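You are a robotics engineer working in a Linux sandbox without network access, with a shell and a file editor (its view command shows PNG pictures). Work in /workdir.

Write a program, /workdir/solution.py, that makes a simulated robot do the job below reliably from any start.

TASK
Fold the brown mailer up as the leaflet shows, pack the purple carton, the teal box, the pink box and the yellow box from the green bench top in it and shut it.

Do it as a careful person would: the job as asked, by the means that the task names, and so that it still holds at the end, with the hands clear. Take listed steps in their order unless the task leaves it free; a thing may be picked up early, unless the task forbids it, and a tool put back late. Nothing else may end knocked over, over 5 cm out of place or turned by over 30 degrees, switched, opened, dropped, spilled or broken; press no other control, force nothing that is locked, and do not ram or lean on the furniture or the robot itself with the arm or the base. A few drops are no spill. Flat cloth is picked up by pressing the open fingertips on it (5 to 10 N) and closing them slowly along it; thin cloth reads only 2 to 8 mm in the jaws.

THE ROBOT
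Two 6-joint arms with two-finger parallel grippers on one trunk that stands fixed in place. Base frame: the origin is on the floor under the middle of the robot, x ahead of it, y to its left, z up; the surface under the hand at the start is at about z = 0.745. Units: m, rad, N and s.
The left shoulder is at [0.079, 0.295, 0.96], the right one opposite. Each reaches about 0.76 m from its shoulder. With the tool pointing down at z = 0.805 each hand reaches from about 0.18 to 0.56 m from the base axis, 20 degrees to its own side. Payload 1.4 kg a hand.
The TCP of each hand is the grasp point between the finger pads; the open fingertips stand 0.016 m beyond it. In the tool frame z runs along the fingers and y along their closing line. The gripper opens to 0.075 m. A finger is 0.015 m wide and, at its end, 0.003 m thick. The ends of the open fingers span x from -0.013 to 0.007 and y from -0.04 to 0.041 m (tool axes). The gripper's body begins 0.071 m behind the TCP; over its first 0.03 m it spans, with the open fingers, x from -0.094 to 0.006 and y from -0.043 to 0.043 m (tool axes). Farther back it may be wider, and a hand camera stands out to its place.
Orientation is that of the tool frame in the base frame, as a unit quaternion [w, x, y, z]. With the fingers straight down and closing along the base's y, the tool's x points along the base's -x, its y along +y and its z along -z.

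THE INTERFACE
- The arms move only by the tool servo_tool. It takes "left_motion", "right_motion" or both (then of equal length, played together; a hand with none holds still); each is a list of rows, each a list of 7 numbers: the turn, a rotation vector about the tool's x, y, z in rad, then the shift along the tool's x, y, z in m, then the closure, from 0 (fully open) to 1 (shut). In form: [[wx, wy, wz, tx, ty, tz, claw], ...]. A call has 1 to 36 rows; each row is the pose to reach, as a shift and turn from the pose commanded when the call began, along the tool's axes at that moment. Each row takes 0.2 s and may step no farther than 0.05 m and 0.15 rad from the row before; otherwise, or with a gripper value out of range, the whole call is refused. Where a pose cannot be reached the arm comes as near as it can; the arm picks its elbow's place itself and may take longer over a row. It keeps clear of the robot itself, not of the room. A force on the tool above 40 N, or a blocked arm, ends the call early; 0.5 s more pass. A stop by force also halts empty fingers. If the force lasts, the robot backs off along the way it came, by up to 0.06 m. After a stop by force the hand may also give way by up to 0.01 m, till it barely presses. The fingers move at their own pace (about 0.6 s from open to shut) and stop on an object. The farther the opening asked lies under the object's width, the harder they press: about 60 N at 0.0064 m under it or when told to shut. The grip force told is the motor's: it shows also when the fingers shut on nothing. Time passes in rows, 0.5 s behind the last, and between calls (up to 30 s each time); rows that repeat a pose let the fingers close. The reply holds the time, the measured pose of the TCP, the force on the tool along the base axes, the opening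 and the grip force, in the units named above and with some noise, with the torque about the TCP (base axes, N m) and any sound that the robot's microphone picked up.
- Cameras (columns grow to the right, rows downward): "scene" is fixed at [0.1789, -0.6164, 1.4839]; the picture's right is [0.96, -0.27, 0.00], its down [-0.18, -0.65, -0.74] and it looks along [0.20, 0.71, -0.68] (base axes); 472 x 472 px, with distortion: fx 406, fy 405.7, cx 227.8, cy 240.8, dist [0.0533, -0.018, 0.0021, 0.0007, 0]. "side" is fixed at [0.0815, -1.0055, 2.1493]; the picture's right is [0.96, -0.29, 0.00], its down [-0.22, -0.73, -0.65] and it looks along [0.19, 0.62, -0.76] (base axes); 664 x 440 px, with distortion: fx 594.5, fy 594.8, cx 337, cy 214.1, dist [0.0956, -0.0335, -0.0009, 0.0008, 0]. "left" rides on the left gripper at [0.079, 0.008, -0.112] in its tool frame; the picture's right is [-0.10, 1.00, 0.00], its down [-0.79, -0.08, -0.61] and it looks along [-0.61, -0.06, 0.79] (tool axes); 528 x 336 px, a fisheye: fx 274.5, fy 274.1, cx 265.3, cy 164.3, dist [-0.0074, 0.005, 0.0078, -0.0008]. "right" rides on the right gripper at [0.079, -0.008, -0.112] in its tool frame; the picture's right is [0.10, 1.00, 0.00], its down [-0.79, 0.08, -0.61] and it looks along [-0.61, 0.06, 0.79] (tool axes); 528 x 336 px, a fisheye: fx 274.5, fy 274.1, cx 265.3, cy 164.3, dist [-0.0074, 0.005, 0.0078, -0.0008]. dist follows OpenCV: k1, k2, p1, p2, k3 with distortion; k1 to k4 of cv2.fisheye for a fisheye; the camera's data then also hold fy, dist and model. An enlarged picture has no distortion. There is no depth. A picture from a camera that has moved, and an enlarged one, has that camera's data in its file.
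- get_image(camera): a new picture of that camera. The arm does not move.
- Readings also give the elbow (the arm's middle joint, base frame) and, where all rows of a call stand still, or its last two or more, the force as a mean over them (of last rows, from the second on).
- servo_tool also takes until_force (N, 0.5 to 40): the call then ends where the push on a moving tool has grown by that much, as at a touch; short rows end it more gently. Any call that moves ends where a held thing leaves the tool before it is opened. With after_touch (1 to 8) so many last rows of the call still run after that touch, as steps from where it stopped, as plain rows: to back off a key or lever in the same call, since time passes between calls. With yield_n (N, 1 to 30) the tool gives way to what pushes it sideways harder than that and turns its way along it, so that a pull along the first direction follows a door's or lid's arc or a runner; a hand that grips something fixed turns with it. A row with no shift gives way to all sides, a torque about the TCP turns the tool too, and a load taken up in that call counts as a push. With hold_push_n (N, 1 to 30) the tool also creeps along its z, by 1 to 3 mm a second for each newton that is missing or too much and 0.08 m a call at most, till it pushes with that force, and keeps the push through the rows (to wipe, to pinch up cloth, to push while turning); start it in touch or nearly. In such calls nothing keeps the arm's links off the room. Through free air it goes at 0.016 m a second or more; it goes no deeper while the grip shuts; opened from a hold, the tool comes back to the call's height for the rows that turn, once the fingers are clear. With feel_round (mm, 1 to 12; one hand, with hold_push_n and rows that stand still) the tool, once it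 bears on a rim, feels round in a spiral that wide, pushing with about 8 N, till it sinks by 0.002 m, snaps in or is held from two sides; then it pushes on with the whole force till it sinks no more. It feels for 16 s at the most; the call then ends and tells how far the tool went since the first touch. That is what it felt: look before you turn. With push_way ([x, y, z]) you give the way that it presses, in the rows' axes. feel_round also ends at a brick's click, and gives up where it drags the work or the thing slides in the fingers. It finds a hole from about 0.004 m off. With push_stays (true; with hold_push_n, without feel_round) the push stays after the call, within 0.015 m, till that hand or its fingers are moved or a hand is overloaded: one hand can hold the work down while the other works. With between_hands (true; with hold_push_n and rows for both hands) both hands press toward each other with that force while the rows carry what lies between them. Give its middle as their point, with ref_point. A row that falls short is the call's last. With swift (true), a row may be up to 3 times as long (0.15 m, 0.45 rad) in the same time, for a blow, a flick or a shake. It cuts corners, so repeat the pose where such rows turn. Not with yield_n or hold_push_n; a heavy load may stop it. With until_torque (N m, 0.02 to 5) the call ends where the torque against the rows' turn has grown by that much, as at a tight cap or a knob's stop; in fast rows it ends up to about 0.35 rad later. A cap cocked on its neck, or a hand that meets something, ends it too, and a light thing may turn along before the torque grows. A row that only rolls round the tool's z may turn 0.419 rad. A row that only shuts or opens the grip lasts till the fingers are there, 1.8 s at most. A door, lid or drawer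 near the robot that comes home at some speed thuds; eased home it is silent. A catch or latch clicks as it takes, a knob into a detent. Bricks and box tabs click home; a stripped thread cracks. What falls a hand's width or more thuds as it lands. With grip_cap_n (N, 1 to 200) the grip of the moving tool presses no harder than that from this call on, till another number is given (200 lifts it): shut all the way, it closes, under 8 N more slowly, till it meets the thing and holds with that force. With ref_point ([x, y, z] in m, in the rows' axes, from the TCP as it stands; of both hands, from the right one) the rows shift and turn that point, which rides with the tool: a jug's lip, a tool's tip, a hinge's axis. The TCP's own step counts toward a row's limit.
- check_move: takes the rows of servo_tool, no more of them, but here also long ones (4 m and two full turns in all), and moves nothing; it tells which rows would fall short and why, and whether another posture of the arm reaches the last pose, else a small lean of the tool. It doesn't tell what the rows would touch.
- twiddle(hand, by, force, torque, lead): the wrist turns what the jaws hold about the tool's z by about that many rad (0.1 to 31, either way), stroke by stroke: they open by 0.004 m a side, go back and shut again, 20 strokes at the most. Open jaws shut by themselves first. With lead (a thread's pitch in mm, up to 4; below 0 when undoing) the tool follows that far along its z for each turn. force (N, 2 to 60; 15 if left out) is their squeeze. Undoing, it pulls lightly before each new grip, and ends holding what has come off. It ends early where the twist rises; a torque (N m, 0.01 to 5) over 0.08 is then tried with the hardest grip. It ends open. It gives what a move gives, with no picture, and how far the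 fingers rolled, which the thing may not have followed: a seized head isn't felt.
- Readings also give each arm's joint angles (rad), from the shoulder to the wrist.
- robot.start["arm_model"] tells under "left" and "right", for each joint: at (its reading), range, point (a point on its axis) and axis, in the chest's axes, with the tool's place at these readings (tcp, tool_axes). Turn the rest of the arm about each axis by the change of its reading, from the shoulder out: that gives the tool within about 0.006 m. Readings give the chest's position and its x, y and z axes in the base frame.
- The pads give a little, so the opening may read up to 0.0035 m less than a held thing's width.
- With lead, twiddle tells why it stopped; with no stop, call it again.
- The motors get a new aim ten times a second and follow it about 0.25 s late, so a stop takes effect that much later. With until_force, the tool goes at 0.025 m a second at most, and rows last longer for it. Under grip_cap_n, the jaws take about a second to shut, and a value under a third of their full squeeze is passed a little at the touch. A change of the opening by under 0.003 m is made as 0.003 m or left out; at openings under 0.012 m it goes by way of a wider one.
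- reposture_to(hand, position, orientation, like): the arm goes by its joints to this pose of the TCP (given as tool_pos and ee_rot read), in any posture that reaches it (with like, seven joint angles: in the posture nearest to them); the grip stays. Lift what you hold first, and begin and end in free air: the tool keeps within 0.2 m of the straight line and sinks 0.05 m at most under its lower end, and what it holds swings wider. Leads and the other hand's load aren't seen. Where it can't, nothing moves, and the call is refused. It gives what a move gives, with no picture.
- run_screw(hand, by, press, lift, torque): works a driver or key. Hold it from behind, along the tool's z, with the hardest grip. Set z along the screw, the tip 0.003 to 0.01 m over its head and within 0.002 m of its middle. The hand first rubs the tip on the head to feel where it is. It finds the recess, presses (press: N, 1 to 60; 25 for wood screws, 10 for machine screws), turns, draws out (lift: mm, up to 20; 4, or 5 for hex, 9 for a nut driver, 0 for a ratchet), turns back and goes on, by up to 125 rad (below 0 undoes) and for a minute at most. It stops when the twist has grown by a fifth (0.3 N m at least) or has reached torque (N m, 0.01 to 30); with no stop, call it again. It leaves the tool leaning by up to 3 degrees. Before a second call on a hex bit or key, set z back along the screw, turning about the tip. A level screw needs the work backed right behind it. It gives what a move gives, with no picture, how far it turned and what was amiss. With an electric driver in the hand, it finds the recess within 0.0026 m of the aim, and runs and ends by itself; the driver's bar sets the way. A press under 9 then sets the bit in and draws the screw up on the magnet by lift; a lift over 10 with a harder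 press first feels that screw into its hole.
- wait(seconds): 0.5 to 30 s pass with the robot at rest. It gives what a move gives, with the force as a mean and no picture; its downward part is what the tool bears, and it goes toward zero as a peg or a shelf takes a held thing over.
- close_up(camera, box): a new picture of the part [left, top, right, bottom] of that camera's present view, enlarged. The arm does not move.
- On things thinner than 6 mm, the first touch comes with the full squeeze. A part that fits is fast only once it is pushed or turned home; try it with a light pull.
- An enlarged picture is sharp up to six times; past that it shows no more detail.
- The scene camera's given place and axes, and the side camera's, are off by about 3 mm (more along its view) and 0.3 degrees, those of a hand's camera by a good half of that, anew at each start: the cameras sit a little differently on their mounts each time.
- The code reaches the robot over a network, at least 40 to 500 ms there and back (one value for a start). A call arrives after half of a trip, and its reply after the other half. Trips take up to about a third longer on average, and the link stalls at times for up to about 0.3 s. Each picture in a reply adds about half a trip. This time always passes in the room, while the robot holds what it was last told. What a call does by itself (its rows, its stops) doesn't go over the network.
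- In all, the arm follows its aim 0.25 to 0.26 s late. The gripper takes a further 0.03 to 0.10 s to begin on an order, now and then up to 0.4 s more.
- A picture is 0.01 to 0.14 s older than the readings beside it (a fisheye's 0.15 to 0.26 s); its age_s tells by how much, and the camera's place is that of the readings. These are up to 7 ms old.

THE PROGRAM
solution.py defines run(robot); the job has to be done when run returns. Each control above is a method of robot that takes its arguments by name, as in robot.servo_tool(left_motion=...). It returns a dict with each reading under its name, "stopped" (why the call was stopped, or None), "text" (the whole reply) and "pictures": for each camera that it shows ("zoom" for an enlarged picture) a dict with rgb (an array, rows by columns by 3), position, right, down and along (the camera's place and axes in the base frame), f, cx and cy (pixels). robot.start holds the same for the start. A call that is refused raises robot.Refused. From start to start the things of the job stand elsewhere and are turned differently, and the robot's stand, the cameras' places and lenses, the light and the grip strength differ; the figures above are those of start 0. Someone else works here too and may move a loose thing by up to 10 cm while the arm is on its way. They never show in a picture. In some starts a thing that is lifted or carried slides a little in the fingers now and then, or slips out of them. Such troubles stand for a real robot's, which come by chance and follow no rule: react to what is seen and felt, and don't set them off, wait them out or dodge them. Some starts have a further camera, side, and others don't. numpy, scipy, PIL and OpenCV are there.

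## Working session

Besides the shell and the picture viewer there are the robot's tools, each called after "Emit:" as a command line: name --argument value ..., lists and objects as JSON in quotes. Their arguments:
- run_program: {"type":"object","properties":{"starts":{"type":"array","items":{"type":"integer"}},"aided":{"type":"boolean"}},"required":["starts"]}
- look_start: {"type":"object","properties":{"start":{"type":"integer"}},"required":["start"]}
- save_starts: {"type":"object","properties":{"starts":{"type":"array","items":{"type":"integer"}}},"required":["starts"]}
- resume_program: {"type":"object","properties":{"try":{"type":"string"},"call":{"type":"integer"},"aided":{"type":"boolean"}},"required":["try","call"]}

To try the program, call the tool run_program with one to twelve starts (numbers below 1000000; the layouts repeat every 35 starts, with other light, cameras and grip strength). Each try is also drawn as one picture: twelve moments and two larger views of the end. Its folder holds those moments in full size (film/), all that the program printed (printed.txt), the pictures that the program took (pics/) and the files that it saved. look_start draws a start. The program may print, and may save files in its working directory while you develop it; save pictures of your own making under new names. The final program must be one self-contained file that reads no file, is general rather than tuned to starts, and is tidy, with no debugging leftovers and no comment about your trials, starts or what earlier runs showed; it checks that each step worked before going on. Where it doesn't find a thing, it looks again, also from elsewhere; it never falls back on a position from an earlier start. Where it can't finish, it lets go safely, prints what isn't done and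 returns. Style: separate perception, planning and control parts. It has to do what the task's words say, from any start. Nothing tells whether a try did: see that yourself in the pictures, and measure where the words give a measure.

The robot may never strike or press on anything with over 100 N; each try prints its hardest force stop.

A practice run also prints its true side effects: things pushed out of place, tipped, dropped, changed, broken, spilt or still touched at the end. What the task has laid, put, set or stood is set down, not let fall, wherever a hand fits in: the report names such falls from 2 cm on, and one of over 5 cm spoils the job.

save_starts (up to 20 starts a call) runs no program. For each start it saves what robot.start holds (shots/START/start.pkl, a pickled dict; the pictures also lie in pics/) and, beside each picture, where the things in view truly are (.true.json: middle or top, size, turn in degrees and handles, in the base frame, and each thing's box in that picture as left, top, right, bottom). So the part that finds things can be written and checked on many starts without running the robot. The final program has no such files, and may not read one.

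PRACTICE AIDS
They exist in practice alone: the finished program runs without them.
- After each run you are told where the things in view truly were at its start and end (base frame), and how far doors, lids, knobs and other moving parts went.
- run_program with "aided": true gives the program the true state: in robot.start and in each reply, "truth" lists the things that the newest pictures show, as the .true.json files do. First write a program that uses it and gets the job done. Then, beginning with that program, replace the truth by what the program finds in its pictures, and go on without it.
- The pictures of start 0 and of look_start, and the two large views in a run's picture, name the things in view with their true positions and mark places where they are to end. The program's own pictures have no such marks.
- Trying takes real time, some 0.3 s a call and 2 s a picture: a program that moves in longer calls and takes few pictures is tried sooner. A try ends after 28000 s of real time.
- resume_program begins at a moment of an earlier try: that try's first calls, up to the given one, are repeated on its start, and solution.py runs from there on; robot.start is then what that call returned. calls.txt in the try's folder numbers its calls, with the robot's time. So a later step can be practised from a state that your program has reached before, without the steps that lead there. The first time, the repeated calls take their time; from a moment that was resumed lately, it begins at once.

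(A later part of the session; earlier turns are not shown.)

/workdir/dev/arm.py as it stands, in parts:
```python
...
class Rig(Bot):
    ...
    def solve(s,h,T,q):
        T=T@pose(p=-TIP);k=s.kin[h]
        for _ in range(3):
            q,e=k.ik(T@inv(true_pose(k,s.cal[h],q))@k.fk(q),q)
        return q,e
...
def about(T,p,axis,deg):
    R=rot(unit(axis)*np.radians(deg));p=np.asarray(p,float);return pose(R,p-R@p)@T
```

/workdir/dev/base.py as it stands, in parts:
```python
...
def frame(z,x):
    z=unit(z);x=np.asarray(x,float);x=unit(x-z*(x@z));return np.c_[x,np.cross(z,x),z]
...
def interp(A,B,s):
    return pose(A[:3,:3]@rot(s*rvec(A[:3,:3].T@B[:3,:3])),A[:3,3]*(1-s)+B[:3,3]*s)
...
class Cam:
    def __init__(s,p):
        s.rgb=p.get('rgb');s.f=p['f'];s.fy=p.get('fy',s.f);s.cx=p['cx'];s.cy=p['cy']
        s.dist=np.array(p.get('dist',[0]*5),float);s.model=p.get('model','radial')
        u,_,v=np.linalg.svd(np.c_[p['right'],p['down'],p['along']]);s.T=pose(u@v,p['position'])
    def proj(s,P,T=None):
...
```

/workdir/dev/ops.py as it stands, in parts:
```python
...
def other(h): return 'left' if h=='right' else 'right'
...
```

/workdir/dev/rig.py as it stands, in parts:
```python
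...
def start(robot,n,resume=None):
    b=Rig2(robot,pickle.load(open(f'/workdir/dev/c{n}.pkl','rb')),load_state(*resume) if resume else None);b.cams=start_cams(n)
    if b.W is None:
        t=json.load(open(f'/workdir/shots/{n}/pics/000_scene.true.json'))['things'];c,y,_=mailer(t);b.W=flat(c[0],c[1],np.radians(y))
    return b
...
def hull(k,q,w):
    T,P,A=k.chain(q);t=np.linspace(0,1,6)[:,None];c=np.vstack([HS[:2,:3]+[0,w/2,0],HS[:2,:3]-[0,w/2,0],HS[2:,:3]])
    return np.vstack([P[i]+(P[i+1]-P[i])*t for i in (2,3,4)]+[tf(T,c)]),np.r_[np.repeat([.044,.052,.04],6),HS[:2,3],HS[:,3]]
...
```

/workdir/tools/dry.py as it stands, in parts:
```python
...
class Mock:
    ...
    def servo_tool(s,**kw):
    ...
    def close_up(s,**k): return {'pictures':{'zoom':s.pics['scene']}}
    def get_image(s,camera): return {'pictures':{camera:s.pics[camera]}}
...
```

```bash
mkdir -p /workdir/src; cd /workdir/src; cat > 1_geometry.py <<'E'
"""Folds the flat mailer, packs the four small boxes into it and shuts it.

Lengths are in mm, forces in N and angles in degrees, but joints are in rad. A pose is a 4 x 4
matrix. The mailer's frame lies under the middle of its base: x runs to its right, y to its lid.

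Parts: geometry, models, perception, planning, control, and the job that joins them.
"""
import itertools
import re

import cv2
import numpy as np
from scipy.optimize import least_squares
from scipy.spatial.transform import Rotation


class Failed(Exception):
    """A step did not do what it was meant to."""


# ======================================================================================
# Geometry
# ======================================================================================

BENCH_HEIGHT = 745.0
X, Y, Z = np.eye(3)


def sind(angle):
    return np.sin(np.radians(angle))


def cosd(angle):
    return np.cos(np.radians(angle))


def wrapped(angle, period=360):
    return (angle + period / 2) % period - period / 2


def length(vector):
    return np.linalg.norm(vector, axis=-1)


def unit(vector):
    return np.asarray(vector, float) / (length(vector)[..., None] + 1e-12)


def lookup(value, rows):
    """Interpolates the further columns of a table at a value of its first."""
    columns = np.array(rows, float).T
    return [np.interp(value, columns[0], column) for column in columns[1:]]


def rotation(vector):
    return cv2.Rodrigues(np.array(vector, float))[0]


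def rotation_vector(matrix):
    return Rotation.from_matrix(matrix[:3, :3]).as_rotvec()


def pose(axes=np.eye(3), origin=(0, 0, 0)):
    matrix = np.eye(4)
    matrix[:3, :3], matrix[:3, 3] = axes, origin
    return matrix


def shift(x=0, y=0, z=0):
    return pose(origin=(x, y, z))


def turn_about(point, axis, angle):
    axes = rotation(unit(axis) * np.radians(angle))
    return pose(axes, point - axes @ point)


def inverse(matrix):
    return pose(matrix[:3, :3].T, -matrix[:3, :3].T @ matrix[:3, 3])


def carried(matrix, points):
    return np.asarray(points, float) @ matrix[:3, :3].T + matrix[:3, 3]


def between(first, second, share):
    axes = first[:3, :3] @ rotation(share * rotation_vector(inverse(first) @ second))
    return pose(axes, first[:3, 3] * (1 - share) + second[:3, 3] * share)


def apart(first, second):
    """The distance and the angle between two poses."""
    step = inverse(first) @ second
    return length(step[:3, 3]), np.degrees(length(rotation_vector(step)))


def axes_along(z, x):
    """Axes with the given z, and their x as near to the given x as it can be."""
    z = unit(z)
    x = unit(x - z * (z @ x))
    return np.column_stack([x, np.cross(z, x), z])


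def leaning(lean, azimuth, roll):
    """Axes of a tool whose body leans toward the azimuth; at roll 180 its camera hangs below."""
    toward = X * cosd(azimuth) + Y * sind(azimuth)
    upright = axes_along(-toward * sind(lean) - Z * cosd(lean), Z * sind(lean) - toward * cosd(lean))
    return upright @ rotation(Z * np.radians(roll))


def on_bench(x, y, yaw, height=0):
    return pose(rotation(Z * np.radians(yaw)), (x, y, BENCH_HEIGHT + height))


def bench_place(matrix):
    """x, y and yaw of a pose."""
    return matrix[0, 3], matrix[1, 3], np.degrees(np.arctan2(matrix[1, 0], matrix[0, 0]))


def along_outline(corners, spacing):
    """Points along a closed outline, its corners among them."""
    corners = np.array(corners, float)
    return np.vstack([np.linspace(a, b, int(length(b - a) // spacing) + 1, endpoint=False)
                      for a, b in zip(corners, np.roll(corners, -1, axis=0))])


def depth_in(outline, point):
    """How far a point lies inside an outline; negative outside."""
    return cv2.pointPolygonTest(np.float32(outline), (float(point[0]), float(point[1])), True)


def in_space(points):
    return np.column_stack([points, np.zeros(len(points))])


E
cat > 2_models.py <<'E'
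# ======================================================================================
# Models: the arms, the mailer and the boxes
# ======================================================================================

HANDS = ("left", "right")
OTHER = {"left": "right", "right": "left"}
SIDE = {"left": -1, "right": 1}         # along the mailer's x when it faces the robot
WIDEST = 75.0
TIP = shift(-1, 0, 16)                  # from the TCP to the middle of the fingertips
CAMERA_IN_TIP = np.array([80.0, 0, -128])
JOINTS = [0, 1, 3, 4, 5, 6]             # the readings that belong to real joints


class Arm:
    """The kinematics of one arm, with the errors of its readings."""

    # Joint offsets, sag of three joints, shift and turn of the foot, and of the camera's mount.
    ERROR_SIZES = np.array([.02, .03, .03, .08, .03, .04, .05, .08, .1,
                            15, 15, 6, .005, .005, .04, 2, 2, 3, .003, .003, .003])
    CENTRE = np.array([350.0, 0, 780])

    def __init__(self, hand, start):
        model, chest = start["arm_model"][hand], np.array(start["chest position"])
        self.side = SIDE[hand]
        self.points = (np.array(model["point"])[JOINTS] + chest) * 1000
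        self.axes = unit(np.array(model["axis"])[JOINTS])
        self.home = np.array(model["at"])[JOINTS]
        self.low, self.high = np.array(model["range"])[JOINTS].T
        tool_axes = Rotation.from_matrix(np.array(model["tool_axes"]).T).as_matrix()
        self.home_tip = pose(tool_axes, (model["tcp"] + chest) * 1000) @ TIP
        self.shoulder = np.append(self.points[0, :2], self.points[1, 2])
        self.errors = np.zeros(len(self.ERROR_SIZES))

    def chain(self, joints):
        """The tip's pose as it is read, and a point on each joint's axis and that axis."""
        moved, points, axes = np.eye(4), [], []
        for point, axis, angle in zip(self.points, self.axes, joints - self.home):
            points.append(carried(moved, point))
            axes.append(moved[:3, :3] @ axis)
            turn = rotation(axis * angle)
            moved = moved @ pose(turn, point - turn @ point)
        return moved @ self.home_tip, np.array(points), np.array(axes)

    def torques(self, joints, force, torque):
        """The joint torques (N mm) that exert a force and a torque at the tip."""
        tip, points, axes = self.chain(joints)
        return np.cross(axes, tip[:3, 3] - points) @ force + axes @ torque

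    def sag_load(self, joints):
        """The weight's torque (N m) on the three joints that sag, less its usual value."""
        tip, points, axes = self.chain(joints)
        centres = [points[1:3].mean(0), points[2:4].mean(0), points[4], carried(tip, (-43, 0, -116))]
        torque = np.zeros(6)
        for centre, mass, bearers in zip(centres, (1.4, 1.0, 0.7, 0.9), (2, 3, 4, 6)):
            lever = (centre - points[:bearers]) / 1000
            torque[:bearers] -= 9.81 * mass * (axes[:bearers, 0] * lever[:, 1] - axes[:bearers, 1] * lever[:, 0])
        return torque[1:4] - (8, 5, 0.8)

    def foot(self, errors):
        axes = rotation(errors[12:15])
        return pose(axes, errors[9:12] + self.CENTRE - axes @ self.CENTRE)

    @staticmethod
    def mount(errors):
        return pose(rotation(errors[18:21]), errors[15:18])

    def true_tip(self, joints, errors=None, load=None):
        errors = self.errors if errors is None else errors
        load = self.sag_load(joints) if load is None else load
        bent = joints + errors[:6] + np.r_[0, errors[6:9] * load / 100, 0, 0]
        return self.foot(errors) @ self.chain(bent)[0]

    def calibrate(self, sightings):
        """Fits the errors to pairs of joint angles and tip poses seen by the hand's camera."""
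        loads = [self.sag_load(joints) for joints, _ in sightings]

        def misses(errors):
            rows = []
            for (joints, seen), load in zip(sightings, loads):
                miss = inverse(seen) @ self.true_tip(joints, errors, load) @ self.mount(errors)
                rows.append(np.r_[miss[:3, 3], 200 * cv2.Rodrigues(miss[:3, :3])[0].ravel()])
            return np.array(rows)

        self.errors = least_squares(lambda errors: np.r_[misses(errors).ravel() * 2, errors / self.ERROR_SIZES],
                                    self.errors, x_scale=self.ERROR_SIZES, method="lm", xtol=1e-3).x
        return length(misses(self.errors))

    def rough_joints(self, tips):
        """Joint angles for many tip poses, in closed form, and how far they keep from the limits."""
        axes, along = tips[:, :3, :3], tips[:, :3, 2]
        wrist = tips[:, :3, 3] + axes @ (-43, 0, -182.3) - self.shoulder
        swing = np.arctan2(wrist[:, 1], wrist[:, 0])
        outward = np.column_stack([np.cos(swing), np.sin(swing), 0 * swing])
        sideways = np.arcsin(np.clip((along * np.cross(Z, outward)).sum(1), -1, 1))
        pitch = np.arctan2(-along[:, 2], (along * outward).sum(1))
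        pitch = np.where(pitch < -1.6, pitch + 2 * np.pi, pitch)
        out, up = length(wrist[:, :2]) - 20 - 74 * np.cos(pitch), wrist[:, 2] + 74 * np.sin(pitch)
        upper, lower, crank = 264.0, np.hypot(245, 60), np.arctan2(60, 245)
        bend = np.arccos(np.clip((out ** 2 + up ** 2 - upper ** 2 - lower ** 2) / (2 * upper * lower), -1, 1))
        lift = np.arctan2(out, up) - np.arctan2(lower * np.sin(bend), upper + lower * np.cos(bend))
        unrolled = -np.sin(pitch)[:, None] * outward - np.cos(pitch)[:, None] * Z
        roll = np.arctan2((axes[:, :, 0] * np.cross(along, unrolled)).sum(1), (axes[:, :, 0] * unrolled).sum(1))
        joints = np.column_stack([self.side * swing, lift, bend + crank, pitch - lift - bend - crank + np.pi / 2,
                                  np.pi / 2 - self.side * sideways, self.side * roll])
        return joints, np.minimum(np.minimum(joints - self.low, self.high - joints).min(1), bend - 0.2)

    def margins(self, tips):
        return self.rough_joints(np.array(tips))[1]

    def joints_for(self, tip):
        """The joint readings at which the fingertips truly are at a pose."""
        asked = tip
        for _ in range(3):
            joints = self.rough_joints(asked[None])[0][0]
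            reached = self.true_tip(joints)
            asked = tip @ inverse(reached) @ asked
        joints = self.rough_joints(asked[None])[0][0]
        if length((reached - tip)[:3, 3]) > 8 or (joints < self.low - .05).any() or (joints > self.high + .05).any():
            raise Failed("a pose is out of reach")
        return joints


CARD = 2.8


def mailer_panels():
    """Each panel's parent, its outline in the flat blank, and a point and the axis of its hinge."""
    ear = [(95, 62.4), (146, 62.4), (150, 66.4), (150, 109.3), (125.3, 123.2), (95, 125.6)]
    panels = {
        "base": (None, [(-98.2, -59), (98.2, -59), (98.2, 59), (-98.2, 59)], None, None),
        "front": ("base", [(-95, -127), (-11, -127), (-9.5, -121.5), (-5.5, -117.5), (0, -116), (5.5, -117.5),
                           (9.5, -121.5), (11, -127), (95, -127), (95, -59), (-95, -59)], -59 * Y, -X),
        "back": ("base", [(-95, 59), (95, 59), (95, 127), (-95, 127)], 59 * Y, X),
        "lid": ("back", [(-87.4, 127), (87.4, 127), (87.4, 242), (-87.4, 242)], 127 * Y, X),
        "tuck": ("lid", [(-82.6, 242), (82.6, 242), (82.6, 283), (81, 291), (76.5, 298), (70, 302.3), (62, 304),
                         (-62, 304), (-70, 302.3), (-76.5, 298), (-81, 291), (-82.6, 283)], 242 * Y, X),
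    }
    on_the_right = {
        "front ear": ("front", 95, [(x, -y) for x, y in ear[::-1]]),
        "back ear": ("back", 95, ear),
        "outer": ("base", 98.2, [(98.2, -59), (104, -60.4), (166.2, -60.4), (166.2, 60.4), (104, 60.4), (98.2, 59)]),
        "top": ("outer", 166.2, [(166.2, -56.3), (173.2, -56.1), (173.2, 56.1), (166.2, 56.3)]),
        "inner": ("top", 173.2, [(173.2, -56.1), (239.5, -53.4), (239.5, -43), (242.4, -41), (242.4, -21.5),
                                 (239.5, -19.5), (239.5, 19.5), (242.4, 21.5), (242.4, 41), (239.5, 43),
                                 (239.5, 53.4), (173.2, 56.1)]),
        "wing": ("lid", 87.4, [(87.4, 130), (96, 131), (107, 135.5), (117, 142.5), (127, 152), (137, 164),
                               (146.2, 178.5), (146.2, 215), (87.4, 235.5)]),
    }
    for (name, (parent, hinge, outline)), (hand, side) in itertools.product(on_the_right.items(), SIDE.items()):
        parent = f"{hand} {parent}" if parent in on_the_right else parent
        panels[f"{hand} {name}"] = (parent, [(side * x, y) for x, y in outline[::side]], side * hinge * X, -side * Y)
    return panels


PANELS = mailer_panels()
WALLS_UP = {"front": 90, "back": 90}


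def panel_poses(angles):
    """For each panel the pose that takes its place in the blank to its place after folding."""
    poses = {"base": shift(z=CARD / 2)}
    for name, (parent, _, point, axis) in PANELS.items():
        if parent:
            angle = angles.get(name, 0)
            poses[name] = poses[parent] @ turn_about(point, axis, angle) if angle else poses[parent]
    return poses


def folded(points, angles):
    """Joins points that are given per panel, in the blank, after folding."""
    poses = panel_poses(angles)
    return np.vstack([carried(poses[name], part) for name, part in points.items()])


def blank_border():
    """Points on the flat blank's border and the outward normals there."""
    points, normals = [], []
    for name, (_, outline, _, _) in PANELS.items():
        corners = along_outline(outline, 6)
        for a, b in zip(corners, np.roll(corners, -1, axis=0)):
            middle, normal = (a + b) / 2, unit([b[1] - a[1], a[0] - b[0]])
            if length(b - a) > 3 and all(depth_in(other[1], middle + 0.7 * normal) < 0 for other in PANELS.values()):
                points.append(middle)
                normals.append(normal)
    return in_space(points), in_space(normals)


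def inner_points(spacing, margin):
    """A grid of points on each panel that is wide enough for one."""
    grid = list(itertools.product(np.arange(-225, 226, spacing), np.arange(-110, 300, spacing)))
    points = {name: [point for point in grid if depth_in(panel[1], point) >= margin] for name, panel in PANELS.items()}
    return {name: in_space(part) for name, part in points.items() if part}


BORDER, BORDER_NORMALS = blank_border()
OUTLINES = {name: in_space(along_outline(panel[1], 60)) for name, panel in PANELS.items()}
SURFACE = inner_points(25, 4)
BLANK_MIDDLE = 55 * Y

# The edges that are cut across the flutes show as dark lines, even in front of other card.
FLUTED_EDGES = {"front": in_space([(x, -127) for x in range(-90, 91, 5) if abs(x) > 12])}
for _hand, (_wall, _way) in itertools.product(HANDS, (("front", -1), ("back", 1))):
    _xs = np.arange(100, 150, 3)
    _ys = np.interp(_xs, (95, 125.3, 150), (125.6, 123.2, 109.3))
    FLUTED_EDGES[f"{_hand} {_wall} ear"] = in_space(np.column_stack([SIDE[_hand] * _xs, _way * _ys]))


class Box:
    """One of the things to pack. Its frame lies under its middle, with x along its length."""

    def __init__(self, name, size):
        self.name, self.size = name, np.array(size, float)
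        self.colour = name.split()[0]
        self.radius = length(self.size[:2]) / 2
        self.corners = np.array(list(itertools.product((-.5, .5), (-.5, .5), (0, 1)))) * self.size
        self.place = None
        self.packed = False


BOX_SIZES = {"purple carton": (82, 28, 28), "teal box": (56, 40, 16), "pink box": (62, 42, 17),
             "yellow box": (52, 38, 16)}


E
cat > 3_perception.py <<'E'
# ======================================================================================
# Perception
# ======================================================================================

# Colours as log(red / green) and log(blue / green), less the bench top's values in that camera.
COLOURS = {"bench": (0, 0), "card": (.36, -.14), "grey": (.2, .1), "floor": (.31, .02), "wood": (.62, -.45),
           "purple": (.44, .6), "teal": (-.42, .12), "pink": (.52, .2), "yellow": (.33, -.75)}


def tint_of(rgb):
    logs = np.log(cv2.GaussianBlur(rgb.astype(np.float32), (0, 0), 0.8) + 5)
    return np.dstack([logs[..., 0] - logs[..., 1], logs[..., 2] - logs[..., 1]])


def bench_tint(rgb):
    """A camera's tint of the bench: the one at which bench, card and grey all have their peaks."""
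    tints, edges = tint_of(rgb).reshape(-1, 2), np.arange(-1, 1.01, .02)
    counts = np.histogram2d(*tints.T, bins=[edges, edges])[0].astype(np.float32)
    counts = np.log(cv2.GaussianBlur(counts, (0, 0), 1.2) + 3)
    score = sum(weight * np.roll(counts, -np.round(np.array(COLOURS[name]) / .02).astype(int), (0, 1))
                for name, weight in (("bench", 2), ("card", 1), ("grey", 1)))
    return edges[list(np.unravel_index(score.argmax(), score.shape))] + .01


def sample(image, pixels, outside=0.0):
    pixels = np.float32(np.clip(pixels, -9, 9999))
    flat = pixels.reshape(-1, 2)
    rows = np.pad(flat, ((0, -len(flat) % 512), (0, 0))).reshape(-1, 512, 2)
    values = cv2.remap(image, rows, None, cv2.INTER_LINEAR, borderValue=outside)
    return values.ravel()[:len(flat)].reshape(pixels.shape[:-1])


def camera_pose(picture):
    axes = np.column_stack([picture["right"], picture["down"], picture["along"]])
    return pose(Rotation.from_matrix(axes).as_matrix(), np.array(picture["position"]) * 1000)


class Lens:
    """How a camera maps points to pixels."""

    def __init__(self, picture):
        self.height, self.width = picture["rgb"].shape[:2]
        self.focal = np.array([picture["f"], picture.get("fy", picture["f"])])
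        self.centre = np.array([picture["cx"], picture["cy"]])
        self.fisheye = picture.get("model") == "fisheye"
        self.distortion = picture.get("dist")

    def project(self, points):
        """The pixels of points that are given in the camera's frame."""
        if self.fisheye:
            radius = length(points[..., :2])[..., None] + 1e-9
            angle = np.arctan2(radius, points[..., 2:])
            bent = angle * np.polyval([*self.distortion[::-1], 1], np.minimum(angle ** 2, 2))
            return points[..., :2] / radius * bent * self.focal + self.centre
        plane = points[..., :2] / np.maximum(points[..., 2:], 20)
        if self.distortion is not None:
            k1, k2, p1, p2, k3 = self.distortion
            square = np.minimum((plane ** 2).sum(-1, keepdims=True), 2)
            plane = (plane * (np.polyval([k3, k2, k1, 1], square) + 2 * plane @ [[p2], [p1]]) + square * [p2, p1])
        return plane * self.focal + self.centre


class View:
    """A picture with its camera's true pose, and for each pixel the share of each colour."""

    def __init__(self, picture, place, tint):
        self.lens, self.place, self.rgb = Lens(picture), place, picture["rgb"]
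        tints = tint_of(self.rgb) - np.float32(tint)
        on_bench_top = length(tints) < .09
        if on_bench_top.mean() > .05:
            tints -= np.median(tints[on_bench_top], axis=0)
        gaps = np.array([((tints - np.float32(colour)) ** 2).sum(2) for colour in COLOURS.values()])
        weights = np.exp((gaps.min(0) - gaps) / .008)
        self.share = dict(zip(COLOURS, weights / weights.sum(0)))
        self.warmth = tints[..., 0] - .4 * tints[..., 1]

    def project(self, points, place=None):
        return self.lens.project(carried(inverse(self.place if place is None else place), points))

    def pixel_size(self, point):
        return length(point - self.place[:3, 3]) / self.lens.focal[0]

    def card_evidence(self):
        return 1.15 * self.share["card"] - 0.85 * self.share["bench"] - 0.15

    def box_evidence(self, box):
        return self.share[box.colour] + .3 * self.share["grey"] - self.share["bench"] - self.share["card"]

    def dark_lines(self, pixel_size):
        """How much darker than the card around it each pixel is."""
        light = self.rgb.sum(2).astype(np.float32) + 15
        card, wide = self.share["card"], 4 / pixel_size
        around = cv2.GaussianBlur(card, (0, 0), wide)
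        plain = cv2.GaussianBlur(light * card, (0, 0), wide) / (around + 1e-3) + 1
        darker = np.log(plain / cv2.GaussianBlur(light, (0, 0), 1.2 / pixel_size))
        return np.clip(darker, 0, .3) * np.clip(4 * around - 1.8, 0, 1)


class Overlap:
    """Scores outlines by the evidence that they cover in a view, in square mm at the object."""

    def __init__(self, view, evidence, centre, finest):
        self.view, size = view, view.pixel_size(centre)
        self.scale = min(1, size / finest)
        self.evidence = cv2.resize(evidence, None, fx=self.scale, fy=self.scale, interpolation=cv2.INTER_AREA)
        self.pixel_area = (size / self.scale) ** 2

    def mask(self, points, counts=None):
        """The pixels inside outlines of so many points each; without counts, inside their hull."""
        pixels = (self.view.project(points) + .5) * self.scale - .5
        pixels = np.int32(np.round(np.clip(pixels, -2000, 3000) * 16))
        mask = np.zeros(self.evidence.shape, np.uint8)
        for outline in [cv2.convexHull(pixels)] if counts is None else np.split(pixels, np.cumsum(counts)[:-1]):
            cv2.fillPoly(mask, [outline], 1, cv2.LINE_8, 4)
        return mask

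    def score(self, points, counts=None):
        mask = self.mask(points, counts)
        return cv2.mean(self.evidence, mask)[0] * cv2.countNonZero(mask) * self.pixel_area


def climb(score, start, steps, halvings):
    """Pattern search for the values near the start with the highest score."""
    best, top, steps = np.array(start, float), score(start), np.array(steps, float)
    for _ in range(halvings + 1):
        for _ in range(8):
            before = best
            for move in np.diag(steps):
                for trial in (best + move, best - move):
                    value = score(trial)
                    if value > top:
                        best, top = trial, value
                        break
            if best is before:
                break
            value = score(2 * best - before)
            if value > top:
                best, top = 2 * best - before, value
        steps /= 2
    return best


def bench_grid(xs, ys):
    return np.stack(np.meshgrid(xs, ys, [BENCH_HEIGHT], indexing="ij"), -1)[:, :, 0]


def search_mailer(views, angles, yaws):
    """The mailer's rough place, from a search over the whole bench."""
    grid = bench_grid(np.arange(230, 600, 18), np.arange(-260, 340, 18)).reshape(-1, 3)
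    maps = [cv2.GaussianBlur(view.card_evidence(), (0, 0), 8 / view.pixel_size(Arm.CENTRE)) for view in views]
    surface, found = folded(SURFACE, angles)[::2], []
    for yaw in yaws:
        points = grid[:, None] + surface @ on_bench(0, 0, yaw)[:3, :3].T
        scores = sum(sample(image, view.project(points)).mean(1) for view, image in zip(views, maps))
        found.append((scores.max(), *grid[scores.argmax(), :2], yaw))
    return on_bench(*max(found)[1:])


OUTLINE_COUNTS = [len(outline) for outline in OUTLINES.values()]


def fit_mailer(views, place, angles, unsure):
    """Refines the mailer's place and the angles in `unsure`, each within its range.

    Also returns how badly the result agrees with the pictures: the share of it that shows bench.
    """
    centre, names = place[:3, 3], list(unsure)
    overlaps = [Overlap(view, view.card_evidence(), centre, 1.4) for view in views]
    lines = [view.dark_lines(view.pixel_size(centre)) for view in views]
    low, high = np.array([unsure[name] for name in names], float).reshape(-1, 2).T
    expected = np.r_[bench_place(place), np.clip([angles.get(name, 0) for name in names], low, high)]

    def state(values):
        return on_bench(*values[:3]), {**angles, **dict(zip(names, values[3:]))}

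    def score(values):
        if (values[3:] < low).any() or (values[3:] > high).any():
            return -np.inf
        where, folds = state(values)
        points = carried(where, folded(OUTLINES, folds))
        total = sum(overlap.score(points, OUTLINE_COUNTS) for overlap in overlaps) - np.abs(values - expected).sum()
        if any(name in FLUTED_EDGES for name in names):
            edges = carried(where, folded(FLUTED_EDGES, folds))
            total += 70 * sum(sample(image, view.project(edges)).sum() for view, image in zip(views, lines))
        return total

    values = expected.copy()
    for steps, halvings in (((12, 12, 4, 8), 2), ((3, 3, 1, 3), 3)):
        values = climb(score, values, [*steps[:3], *[steps[3]] * len(names)], halvings)
        for index in range(3, len(values)) if halvings == 2 else ():
            trials = [np.r_[values[:index], angle, values[index + 1:]]
                      for angle in np.arange(low[index - 3], high[index - 3], 3)]
            values = max([values, *trials], key=score)
    place, angles = state(values)
    surface = carried(place, folded(SURFACE, angles))
    bench, card = [sum(sample(view.share[name], view.project(surface)).sum() for view in views)
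                   for name in ("bench", "card")]
    return place, angles, (bench + 1) / (bench + card + 1)


def aim_camera(view, blank):
    """Turns and shifts a camera until the flat blank roughly lies where the picture shows it."""
    overlap = Overlap(view, view.card_evidence(), blank[:3, 3], 3)
    points = carried(blank, folded(OUTLINES, {}))

    def change(values):
        axes, eye = rotation(np.radians(values[:3])), view.place[:3, 3]
        return pose(axes, eye - axes @ eye + values[3:])

    values = climb(lambda v: overlap.score(carried(change(v), points), OUTLINE_COUNTS) - 20 * np.abs(v).sum(),
                   np.zeros(6), (2, 2, 2, 8, 8, 8), 2)
    return inverse(change(values)) @ view.place


def fit_camera(view, blank, place, looseness):
    """A camera's pose from the flat blank's border, or None where too little of that is seen."""
    points, normals = carried(blank, BORDER + Z * CARD / 2), BORDER_NORMALS @ blank[:3, :3].T
    points[:, 2] -= np.sign(((place[:3, 3] - points) * normals).sum(1)) * CARD / 2
    prior, so_far = np.diag(1 / (looseness * np.repeat([10, .05], 3)) ** 2), np.zeros(6)
    for reach in (20, 12, 8, 5, 4, 3):
        pixels = view.project(points, place)
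        across = unit(view.project(points + np.cross(Z, normals), place) - pixels)[:, ::-1] * (1, -1)
        across *= np.sign((across * (view.project(points + normals, place) - pixels)).sum(1))[:, None]
        offsets = np.arange(-reach - 3, reach + 3.1, .5)
        lines = pixels[:, None] + across[:, None] * offsets[:, None]
        warmth = sample(view.warmth, lines)
        drop = warmth[:, :-8] - warmth[:, 8:]
        drop *= (sample(view.share["card"], lines[:, :-8]) > .1) & (sample(view.share["bench"], lines[:, 8:]) > .3)
        offsets = offsets[4:-4]
        peak = (drop * (1 - .3 * np.abs(offsets) / reach)).argmax(1)
        height = drop[np.arange(len(peak)), peak]
        weights = np.clip(drop - height[:, None] / 2, 0, None) * (np.abs(offsets - offsets[peak, None]) < 3)
        seen = height > .18
        if seen.sum() < 70:
            return None
        misses = (weights @ offsets)[seen] / weights.sum(1)[seen]
        nudges = [pose(rotation(nudge[3:]), nudge[:3]) for nudge in np.eye(6) * 1e-4]
        slopes = np.array([((view.project(points, place @ nudge) - pixels) * across).sum(1)[seen] / 1e-4
                           for nudge in nudges]).T
        step, stiffness = np.zeros(6), prior * (reach if reach > 8 else .1)
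        for scale in (1, .25, .25, .25, .25):
            left = misses - slopes @ step
            trust = 1 / (1 + (left / (reach * scale)) ** 2)
            step = np.linalg.solve(slopes.T @ (slopes * trust[:, None]) + stiffness,
                                   slopes.T @ (trust * misses) - stiffness @ so_far)
        place, so_far = place @ pose(rotation(step[3:]), step[:3]), so_far + step
    return place if np.median(np.abs(left)) < .6 else None


def top_view(views, colours, grid):
    """The highest share of some colours that any view shows at each point of a grid."""
    return np.max([sample(sum(view.share[name] for name in colours), view.project(grid)) for view in views], axis=0)


def measure_bench(views):
    """The bench's front edge, the foot of the leaflet that stands on it, and its left end."""
    xs, ys = np.arange(100, 900, 5), np.arange(-150, 750, 5)
    green = cv2.blur(top_view(views, ["bench"], bench_grid(xs, ys)), (3, 3)) > .7
    front = np.percentile([xs[column][0] for column in green.T if column.any()], 20)
    back = np.median([xs[column][-1] for column in green.T[(ys > -120) & (ys < 100)] if column.any()] or [front + 480])
    left = np.median([ys[row][-1] for row in green[(xs > front + 30) & (xs < 600)] if row.any()])
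    return front, back, left


def search_box(views, box, near=None, reach=150):
    """Where a patch of the box's colour lies on bench or card, if one does."""
    xs, ys = np.arange(120, 840, 3), np.arange(-600, 700, 3)
    if near is not None:
        xs, ys = near[0] + np.arange(-reach - 60, reach + 60, 3), near[1] + np.arange(-reach - 60, reach + 60, 3)
    grid = bench_grid(xs, ys)
    colour = cv2.GaussianBlur(top_view(views, [box.colour], grid + Z * box.size[2] * .8), (0, 0), 6)
    ground = cv2.blur(top_view(views, ["bench", "card"], grid), (41, 41))
    score = colour * np.clip(4 * ground - .6, 0, 1)
    row, column = np.unravel_index(score.argmax(), score.shape)
    return grid[row, column] if score[row, column] > .1 else None


def fit_box(views, box, point, height):
    """The place of a box near a point, or None where its outline does not fit there."""
    overlaps = [Overlap(view, view.box_evidence(box), point, .7) for view in views]

    def score(values):
        corners = carried(on_bench(*values, height), box.corners)
        return sum(overlap.score(corners) for overlap in overlaps)

    rough = [climb(score, (*point[:2], yaw), (6, 6, 12), 1) for yaw in (0, 45, 90, 135)]
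    place = on_bench(*climb(score, max(rough, key=score), (2, 2, 4), 3), height)
    inside = carried(place, np.array(list(itertools.product(np.linspace(-.45, .45, 9), np.linspace(-.45, .45, 7),
                                                            (.2, .95)))) * box.size)
    own, ground = [sum(sample(sum(view.share[name] for name in names), view.project(inside)).mean() for view in views)
                   for names in ([box.colour], ["bench", "card"])]
    return place if own > .12 and ground < .6 * own else None


E
```

```text
(no output)
```

```bash
cd /workdir/src; grep -h "out of reach" ../runs/*/log.txt | grep -o "left hand out.*" | cut -c1-500; cat > 4_planning.py <<'E'
# ======================================================================================
# Planning
# ======================================================================================

class Target:
    """A pose of the fingertips, the jaws' opening, and the force and torque to exert there."""

    def __init__(self, tip, opening=None, force=(0, 0, 0), torque=(0, 0, 0)):
        self.tip, self.opening = tip, opening
        self.force, self.torque = np.array(force, float), np.array(torque, float)

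    def pressing(self, force, at=(0, 0, 0)):
        """With a further force, at a point given in the tool's axes."""
        torque = np.cross(self.tip[:3, :3] @ at, force)
        return Target(self.tip, self.opening, self.force + force, self.torque + torque)

    def opened(self, opening):
        return Target(self.tip, opening, self.force, self.torque)

    def relaxed(self):
        return Target(self.tip, self.opening)

    def backed(self, distance):
        return Target(self.tip @ shift(z=-distance), self.opening)

    def shifted(self, x=0, y=0, z=0):
        return Target(shift(x, y, z) @ self.tip, self.opening)

    def moved(self, matrix):
        axes = matrix[:3, :3]
        return Target(matrix @ self.tip, self.opening, axes @ self.force, axes @ self.torque)

    def mirrored(self):
        flip = np.array([-1, 1, 1])
        tip = np.diag([*flip, 1]) @ self.tip @ np.diag([1, -1, 1, 1])
        return Target(tip, self.opening, flip * self.force, -flip * self.torque)

    def toward(self, other, share):
        return Target(between(self.tip, other.tip, share), other.opening,
                      self.force + share * (other.force - self.force),
                      self.torque + share * (other.torque - self.torque))


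def for_hand(hand, targets):
    """Targets on the mailer's right side, or their mirror images for the left hand."""
    return {hand: [target if hand == "right" else target.mirrored() for target in targets]}


def fingertip(point, attitude, opening=0):
    return Target(pose(leaning(*attitude), point), opening)


def behind(panel, angles, x, y, gap=0):
    """A point at a gap from the outer face of a panel."""
    return carried(panel_poses(angles)[panel], (x, y, -CARD / 2 - gap))


def inward(panel, angles):
    return panel_poses(angles)[panel][:3, 2]


def pushing(panel, angles, x, y, gap, attitude, force):
    """Shut fingers that push on the outer face of a panel."""
    point = np.maximum(behind(panel, angles, x, y, gap), (-np.inf, -np.inf, 7))
    return fingertip(point, attitude).pressing(force * inward(panel, angles))


def pinching(panel, angles, x, y, pointing, face):
    """Jaws on both faces of a panel, pointing along a direction of the blank."""
    along = unit([*pointing, 0])
    axes = np.column_stack([np.cross(face * Z, along), face * Z, along])
    return Target(panel_poses(angles)[panel] @ pose(axes, (x, y, 0)), 0)


# ---- Where to look from (base frame) -------------------------------------------------

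def watching(hand):
    """Beside the work, with the hand's camera on it."""
    return fingertip((315, 15 - SIDE[hand] * 185, 975), (25, -SIDE[hand] * 112, 180), WIDEST)


def resting(hand):
    return fingertip((300, -SIDE[hand] * 265, 925), (0, 180, 180), WIDEST)


def surveying(hand):
    """Places from which one hand sees its half of the bench."""
    return [fingertip((x, -SIDE[hand] * y, z), (lean, -SIDE[hand] * azimuth, 180), WIDEST)
            for x, y, z, lean, azimuth in ((270, 200, 965, 0, 180), (470, 160, 955, 32, 180),
                                           (470, 340, 955, 30, 195), (290, 370, 950, 0, 180))]


def calibrating(hand, blank):
    """Varied postures from which the hand's camera sees the flat blank."""
    x, y = np.clip(blank[:2, 3], (350, -50), (420, 80))
    side = -SIDE[hand]
    postures = [(0, 150, 900, 0, 0, 0), (100, 140, 840, -.5, -.3, 1.4), (-20, 170, 830, -.6, 0, 1.5),
                (60, 120, 830, 0, -.5, .7), (-30, 130, 850, 0, 0, -.1), (80, 180, 880, -.3, -.6, 0),
                (0, 190, 820, .15, -.1, 1.2), (40, 120, 860, -.7, -.2, .6)]
    return [Target(pose(rotation([rx * side, ry, 0]) @ rotation([0, 0, -rz * side]) @ leaning(0, 180, 180),
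                        (x + dx, y + side * dy, z)), 0) for dx, dy, z, rx, ry, rz in postures]


# ---- Moving the boxes ----------------------------------------------------------------

RELAY = (370, 15)


def box_grasp(box, lean, azimuth):
    """The tip's pose in a box's frame, with level jaws that lean toward an azimuth."""
    axes = leaning(lean, azimuth, 180)
    height = box.size[2] / 2 - 4 + 5 * abs(sind(lean))
    return pose(axes, np.append(axes[:2, 2] * 6, height))


def box_grasps(box):
    """All ways to take a box, best first: the grasp, the same once the jaws have squared it, its width."""
    choices = [(azimuth, twist, box.size[1], abs(twist)) for azimuth in (0, 180)
               for twist in ((0, -10, 10, -20, 20) if box.size[1] > 30 else (0, -15, 15, -30, 30, -42, 42))]
    if box.size[0] < WIDEST - 10:
        choices += [(azimuth, 0, box.size[0], box.size[0] / 2 - 10) for azimuth in (-90, 90)]
    grasps = [(cost + .4 * abs(lean - 12) + 2 * max(0, lean - 38), lean, azimuth, twist, width)
              for azimuth, twist, width, cost in choices for lean in (-20, -10, 0, 12, 22, 30, 37, 42, 46)]
    return [(box_grasp(box, lean, azimuth + twist), box_grasp(box, lean, azimuth), width)
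            for _, lean, azimuth, twist, width in sorted(grasps)]


def hand_is_clear(tips, others):
    """For many tip poses: do the open fingers and the camera miss the trunk and the other boxes?"""
    clear = tips[:, 0, 3] > 185
    for point, radius in (((0, 38, 0), 5), ((0, -38, 0), 5), (CAMERA_IN_TIP + 10 * X, 22)):
        centres = tips[:, :3, 3] + tips[:, :3, :3] @ point
        clear &= (centres[:, 0] - radius > 150) | (centres[:, 2] - radius > 900)
        for box in others:
            clear &= ((length(centres[:, :2] - box.place[:2, 3]) > box.radius + radius) |
                      (centres[:, 2] - radius > box.place[2, 3] + box.size[2] + 8))
    return clear


def can_take(arm, places, grasp, others, margin):
    """For many places of a box: can the arm come down to this grasp on it?"""
    tips = np.array(places) @ grasp
    return (np.minimum(arm.margins(tips), arm.margins(tips @ shift(z=-HOVER))) > margin) & hand_is_clear(tips, others)


HOVER = 85


def plan_transfer(arm, box, others, places):
    """The best grasp that takes a box to one of the places, which come in order of preference."""
    places = np.array(places).reshape(-1, 4, 4)
    turns = np.abs(wrapped(np.degrees(np.arctan2(places[:, 1, 0], places[:, 0, 0])) - bench_place(box.place)[2]))
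    for margin, (grasp, squared, width) in itertools.product((.2, .06), box_grasps(box)):
        if can_take(arm, [box.place], grasp, others, margin)[0]:
            for place in places[can_take(arm, places, squared, others, margin) & (turns < 125)][:20]:
                if arm.margins([between(box.place, place, share) @ squared for share in (.25, .5, .75)]).min() > .05:
                    return grasp, squared, width, place
    return None


def parking_places(arm, box, others, bench):
    """Places at the bench's left end, clear of the folding, from which the box can be packed."""
    front, _, left = bench
    ys = [y for y in (440, 470, 500, 530) if y < left - 80] or [left - 80]
    spots = [(x, y) for y in ys for x in np.arange(max(front + 55, 300), 600, 10)
             if all(length(other.place[:2, 3] - (x, y)) > box.radius + other.radius + 12 for other in others)]
    places = [on_bench(x, y, yaw) for x, y in spots for yaw in sorted(range(-165, 181, 15), key=lambda a: abs(sind(a)))]
    usable = np.any([can_take(arm, places, grasp, others, .15) for grasp in packing_grasps(box)], axis=0) if places else []
    return list(itertools.compress(places, usable))


def carrying_height(box, place, others):
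    """As low as the boxes along the way allow."""
    way = np.linspace(box.place[:2, 3], place[:2, 3], 20)
    return max([15] + [other.size[2] + 10 for other in others
                       if length(way - other.place[:2, 3]).min() < box.radius + other.radius + 25])


# Where each box goes in the mailer: x, y, the way its length runs, and its tilt about the mailer's
# x and y, which keeps the fingers off the walls. The wings and the tuck come down outside these.
PACKING = {"purple carton": (24, 34, 180, 21, 0), "pink box": (-45, -3, -90, 0, 11),
           "teal box": (4, -15, -90, 0, 0), "yellow box": (52, -14, -90, 0, -13)}


def packing_grasps(box):
    return [box_grasp(box, 25 if box.size[1] > 30 else 0, azimuth) for azimuth in (0, 180)]


def packed_pose(box):
    """The box's pose in the mailer at the moment when its lowest edge touches the floor."""
    x, y, yaw, about_x, about_y = PACKING[box.name]
    tilted = pose(rotation(np.radians([about_x, about_y, 0])) @ rotation(Z * np.radians(yaw)), (x, y, 0))
    return shift(z=CARD - carried(tilted, box.corners)[:, 2].min()) @ tilted


# ---- Sliding the blank (base frame) --------------------------------------------------

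def work_place(bench):
    """Where the first two walls are raised: turned so that the lid keeps clear of the leaflet."""
    return on_bench(np.clip(bench[1] - 290, 345, 400), 40, -48)


def next_slide(place, goal, bench):
    """A place on the way to the goal that one stroke reaches."""
    yaw, wanted = bench_place(place)[2], bench_place(goal)[2]
    middle, end = carried(place, BLANK_MIDDLE), carried(goal, BLANK_MIDDLE)
    if abs(wrapped(wanted - yaw)) > 32:
        turned = on_bench(0, 0, yaw + 35 * np.sign(wrapped(wanted - yaw)))
        end[0] = min(end[0], bench[1] - 10 - carried(turned, BORDER - BLANK_MIDDLE)[:, 0].max())
        end[0] = max(end[0], bench[0] + 90)
    else:
        turned = on_bench(0, 0, yaw + 1.12 * wrapped(wanted - yaw))
    end = middle + (end - middle) * min(1.1, 110 / (length(end - middle) + 1))
    return pose(turned[:3, :3], end) @ shift(*-BLANK_MIDDLE)


def sliding(arm, start, end, bench):
    """The stroke of one hand that presses on the blank and takes it from start to end."""
    centred = shift(*BLANK_MIDDLE)
    places = [between(start @ centred, end @ centred, share) @ inverse(centred) for share in np.linspace(0, 1, 9)]
    spots = folded(inner_points(15, 14), {}) * (1, 1, 0)
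    tracks = np.array([carried(place, spots) for place in places])
    wanted = carried(places[4], BLANK_MIDDLE) - (25, 135 * arm.side, 0)
    cost = length((tracks[4] - wanted) * (.7, 1, 0)) + 5 * np.maximum(0, max(bench[0], 215) + 25 - tracks[:, :, 0].min(0))
    track = tracks[:, cost.argmin()] + Z
    stroke = []
    for point, step in zip(track, np.diff(track, axis=0, prepend=track[:1])):
        away = point - arm.shoulder
        lean = np.interp(length(away[:2]), (300, 560), (12, 30))
        stroke.append(fingertip(point, (lean, np.degrees(np.arctan2(-away[1], -away[0])), 180))
                      .pressing(3.6 * unit(step) - 8 * Z))
    return stroke


# ---- The front and back walls (from here on in the mailer's frame) -------------------

FRONT_DEPTH = 68
HOLDING_DOWN = fingertip((-25, 32, 1), (20, 150, 90))


def spanning_front(angle, span, inner=0, outer=0, height=-3):
    """One pad on the front wall's crease and one at its edge, each pressing down so hard."""
    crease = np.array([55, -59, CARD])
    edge = carried(panel_poses({"front": angle})["front"], (55, -127, 0)) + Z * CARD / 2
    way = unit(edge - crease - Z * CARD * (angle <= 0))
    axes = np.column_stack([-X, -way, np.cross(X, way)]) @ rotation(Y * np.radians(-10))
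    target = Target(pose(axes, crease + Z * height + way * span / 2 - 6 * axes[:, 0]), span)
    return target.pressing(-inner * Z, (6, span / 2, 0)).pressing(-outer * Z, (6, -span / 2, 0))


def front_push(angle, force):
    """The fingers lift the front wall from below at first, then push it over."""
    low = max(0, 56 - angle)
    return pushing("front", {"front": angle}, 52, -127 + 12 * cosd(low), 3 + 12 * sind(low), (25, -80, 90), force)


def front_hold(angle):
    return pinching("front", {"front": angle}, 45, -105, (0, 1), -1)


def propped(place, angle):
    """The blank tilted up on its right and far corners, so that a hand gets under its left."""
    return place @ turn_about((240, 53, 0), (-94, 162, 0), angle)


def back_hold(angle, slant=29, x=-118, y=108):
    return pinching("back", {"back": angle}, x, y, (cosd(slant), -sind(slant)), -1)


def back_turn(start, angle):
    """In the base frame: the back wall is turned up while the blank comes down and swings round."""
    x, y, yaw = bench_place(start)
    x, yaw, tilt = lookup(angle, [(0, x, yaw, 24), (30, x, -60, 12), (60, 410, -75, 0), (100, 420, -88, 0)])
    moment = 30 + 2 * angle
    target = back_hold(angle).moved(propped(on_bench(x, y, yaw), tilt))
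    down = moment / 118 + np.interp(angle, (70, 130), (0, 2))
    return Target(target.tip, 0, -down * Z, .6 * moment * on_bench(x, y, yaw)[:3, 0])


# ---- The ears and side walls (planned on the right side) -----------------------------

FOLD_PLACE = on_bench(387, 0, -90)


def handle(angle):
    return pinching("front", {"front": angle}, 65, -85, (-sind(20), cosd(20)), -1)


def ear_push(wall, wall_angle, angle, effort=1, gap=3):
    if wall == "back":
        give, azimuth = lookup(angle, [(0, 0, 20), (30, 3, 16), (60, 1.5, 12), (90, 0, 9.7), (150, -5, 5)])
        attitude, y = (42, azimuth, -15), 78
    else:
        give, attitude, y = 0, (38, np.interp(angle, (0, 60, 140), (-20, 0, 10)), 180), -78
    ear = f"right {wall} ear"
    return pushing(ear, {wall: wall_angle + give, ear: angle}, 135, y, gap, attitude, effort * (.5 + angle / 200))


def ear_hold(back, ear):
    return pinching("right back ear", {"back": back, "right back ear": ear}, 122, 88, (-sind(42), -cosd(42)), 1)


def side_jaws(point, outward, forward, opening=0, force=(0, 0, 0)):
    """Jaws that close along x, with the inner pad at a point, leaning outward and to the robot."""
    axes = axes_along(-np.array([sind(outward), -sind(forward) * cosd(outward), cosd(forward) * cosd(outward)]), -Y)
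    return Target(pose(axes, point - axes[:, 1] * opening / 2), opening).pressing(force, (0, opening / 2, 0))


def side_roll(outer, curl, inset=30):
    """One pad raises the side and curls it over; the other comes down outside the outer wall."""
    angles, total = {"right outer": outer, "right top": curl / 2, "right inner": curl / 2}, outer + curl
    outward, forward = lookup(total, [(0, 60, 0), (60, 55, 5), (135, 22, 15), (195, 18, 20), (250, 0, 20)])
    slant = max(0, 107 - outward - total)
    point = behind("right inner", angles, 240 - inset * cosd(slant), -10, 2 + inset * sind(slant))
    span = (np.interp(total, (200, 245), (118, 104)) - point[0]) / cosd(outward)
    axes = panel_poses(angles)["right inner"]
    target = side_jaws(point, outward, forward, min(WIDEST, np.interp(total, (138, 165), (0, 1)) * span),
                       np.interp(total, (0, 135, 270), (.3, .7, 1.8)) * axes[:3, 2])
    return target.pressing(np.interp(curl, (100, 135), (0, 2.5)) * axes[:3, 0])


def side_hold(height, forward=20):
    return side_jaws(np.array([94.7, -10, height]), 0, forward)


# ---- The lid -------------------------------------------------------------------------

WING_HEIGHT = 122


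def wing_jaws(point, opening):
    """Jaws from the side, closing along y, with the front pad at a point."""
    return fingertip(point + Y * opening / 2, (68, 0, 180), opening)


def wing_push(angle, effort=1, gap=3, lever=40):
    """The front pad folds the wing in, while the other comes behind the lid."""
    angles = {**WALLS_UP, "right wing": angle}
    point = behind("right wing", angles, 87.4 + lever, WING_HEIGHT + 57.6, gap)
    force = effort * np.interp(angle, (0, 20, 150), (0, .6, 1.8)) * inward("right wing", angles)
    return wing_jaws(point, max(0, 72 - point[1])).pressing(force)


WING_PINCH = wing_jaws(np.array([65, 60.4 - 2 * CARD, WING_HEIGHT]), 2 * CARD).opened(0)


def tuck_push(angle, force, gap=3):
    attitude = (np.interp(angle, (0, 90, 125), (38, 20, 30)), -90, 180)
    return pushing("tuck", {**WALLS_UP, "tuck": angle}, -20, 290, gap + 14 * sind(max(0, 38 - angle)), attitude, force)


def lid_turn(angle):
    return turn_about((0, 59, 69.4), X, angle)


def on_lid(panel, lid, tuck, distance, gap=0):
    """A point on the outside of the lid or the tuck, at a distance from the crease between them."""
    return behind(panel, {**WALLS_UP, "lid": lid, "tuck": tuck}, 30, 242 + distance * (1 if panel == "tuck" else -1), gap)


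def lid_jaws(pad, slope, opening, rear=False, force=(0, 0, 0)):
    """Jaws astride the tuck's crease, with the front or the rear pad at a point."""
    way, sign = Y * cosd(slope) + Z * sind(slope), -1 if rear else 1
    tip = pose(axes_along(np.cross(way, X), X), pad + sign * way * opening / 2)
    return Target(tip, opening).pressing(force, (0, sign * opening / 2, 0))


E
cat > 5_control.py <<'E'
# ======================================================================================
# Control
# ======================================================================================

class Slipped(Failed):
    """What a hand carried has left it."""


class Order:
    """What is commanded to one hand in one row, and what that is meant to bring about."""

    def __init__(self, target, tcp, ordered, planned, way):
        self.target, self.tcp, self.ordered, self.planned, self.way = target, tcp, ordered, planned, way


class Hand:
    """One arm's state. Its soft joints are commanded beyond their aim, by friction and load."""

    STIFFNESS = np.array([80e3, 80e3, 80e3, 10e3, 10e3, 10e3])      # N mm / rad
    LAG_RISING = np.array([8, 23, 15, 22, 18, 20]) / 1000           # rad
    LAG_FALLING = np.array([6, 29, 20, 27, 20, 20]) / 1000
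    GIVE = 0.078                                                    # unread bending, as a share of the lag

    def __init__(self, name, start):
        self.name, self.arm = name, Arm(name, start)
        self.read(start)
        self.restart()

    def read(self, reply):
        w, *xyz = reply[f"{self.name}_ee_rot"]
        self.tcp = pose(Rotation.from_quat([*xyz, w]).as_matrix(), np.array(reply[f"{self.name}_tool_pos"]) * 1000)
        self.joints = np.array(reply[f"{self.name}_joint angles"])[JOINTS]
        self.width = reply[f"{self.name}_grip_width"] * 1000

    def restart(self):
        """Takes the measured pose as the commanded one, as the robot does after a stop."""
        target = Target(self.arm.true_tip(self.joints), min(self.width, WIDEST))
        self.order, self.sent = Order(target, self.tcp, self.joints, self.joints, np.zeros(6)), self.tcp

    @property
    def aim(self):
        return self.order.target

    @property
    def links(self):
        return self.joints - self.GIVE * (self.order.ordered - self.joints)

    @property
    def tip(self):
        return self.arm.true_tip(self.links)

    def softness(self, way):
        """How far the tip gives for each newton along a direction."""
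        torques = self.arm.torques(self.order.planned, way, np.zeros(3))
        return (1 + self.GIVE) * (torques ** 2 / self.STIFFNESS).sum()

    def orders(self, targets, from_reading):
        way, last, orders = self.order.way.copy(), (self.links if from_reading else self.order.planned).copy(), []
        for target in targets:
            joints = self.arm.joints_for(target.tip)
            moving = np.abs(joints - last) > .002
            way[moving], last[moving] = np.sign(joints - last)[moving], joints[moving]
            lag = way * np.where(way > 0, self.LAG_RISING, self.LAG_FALLING)
            lag += self.arm.torques(joints, target.force, target.torque) / self.STIFFNESS
            ordered = np.clip(joints + (1 + self.GIVE) * lag, self.arm.low + .01, self.arm.high - .01)
            orders.append(Order(target, self.arm.chain(ordered)[0] @ inverse(TIP), ordered, joints, way.copy()))
        return orders

    def row(self, order):
        step = inverse(self.sent) @ order.tcp
        closure = float(np.clip(1 - order.target.opening / WIDEST, 0, 1))
        return [*rotation_vector(step).tolist(), *(step[:3, 3] / 1000).tolist(), closure]


class Rig:
    """Plays paths of targets on the robot."""

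    ROW_TIME, MOST_ROWS = 0.2, 36

    def __init__(self, robot):
        self.robot, self.heard = robot, ""
        self.hands = {name: Hand(name, robot.start) for name in HANDS}

    def move(self, frame=np.eye(4), speed=150, spin=40, hold=0, grip=None, from_reading=False, carrying=False, **paths):
        """Takes each named hand through its targets, which are given in a frame."""
        current = {name: self.hands[name].aim for name in paths}
        steps = {name: [] for name in paths}
        for index in range(max(len(path) for path in paths.values())):
            wanted = {name: path[min(index, len(path) - 1)].moved(frame) for name, path in paths.items()}
            count = 1
            for name, target in wanted.items():
                target.opening = current[name].opening if target.opening is None else target.opening
                distance, angle = apart(current[name].tip, target.tip)
                seconds = max(distance / speed, angle / spin, length(target.force - current[name].force) / 30)
                count = max(count, int(np.ceil(seconds / self.ROW_TIME - 1e-6)))
            for name in paths:
                steps[name] += [current[name].toward(wanted[name], (k + 1) / count) for k in range(count)]
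            current = wanted
        orders = [self.hands[name].orders(steps[name], from_reading) for name in paths]
        rows = [dict(zip(paths, row)) for row in zip(*orders)]
        self.heard = ""
        self._play(rows + rows[-1:] * hold, {} if grip is None else {"grip_cap_n": grip}, carrying)

    def settle(self, name):
        """Takes out what friction has left of a hand's error in free air."""
        for _ in range(2):
            if apart(self.hands[name].tip, self.hands[name].aim.tip)[0] > 2:
                self.move(**{name: [self.hands[name].aim]}, from_reading=True, hold=1)

    def wait(self, seconds):
        self._read(self.robot.wait(seconds=seconds))

    def _read(self, reply):
        self.heard += str(reply.get("heard") or "")
        for hand in self.hands.values():
            hand.read(reply)

    def _within_limits(self, rows):
        """Puts rows in between where a step is longer than the robot allows."""
        last, result = {name: hand.sent for name, hand in self.hands.items()}, []
        for row in rows:
            count = int(np.max([np.divide(apart(last[name], row[name].tcp), (49, 8.4)) for name in row])) + 1
            result += [{name: Order(order.target, between(last[name], order.tcp, (k + 1) / count), order.ordered,
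                                    order.planned, order.way) for name, order in row.items()} for k in range(count)]
            last = {name: order.tcp for name, order in row.items()}
        return result

    def _play(self, rows, options, carrying):
        rows = self._within_limits(rows)
        while rows:
            batch, rows = rows[:self.MOST_ROWS], rows[self.MOST_ROWS:]
            motions = {f"{name}_motion": [self.hands[name].row(row[name]) for row in batch] for name in batch[0]}
            reply = self.robot.servo_tool(**motions, **options)
            self._read(reply)
            for name, order in batch[-1].items():
                self.hands[name].order, self.hands[name].sent = order, order.tcp
            stop = reply["stopped"] or ""
            if "left the tool" in stop and not carrying:
                # Card that gives way in the jaws stops the call and slackens both hands: go on.
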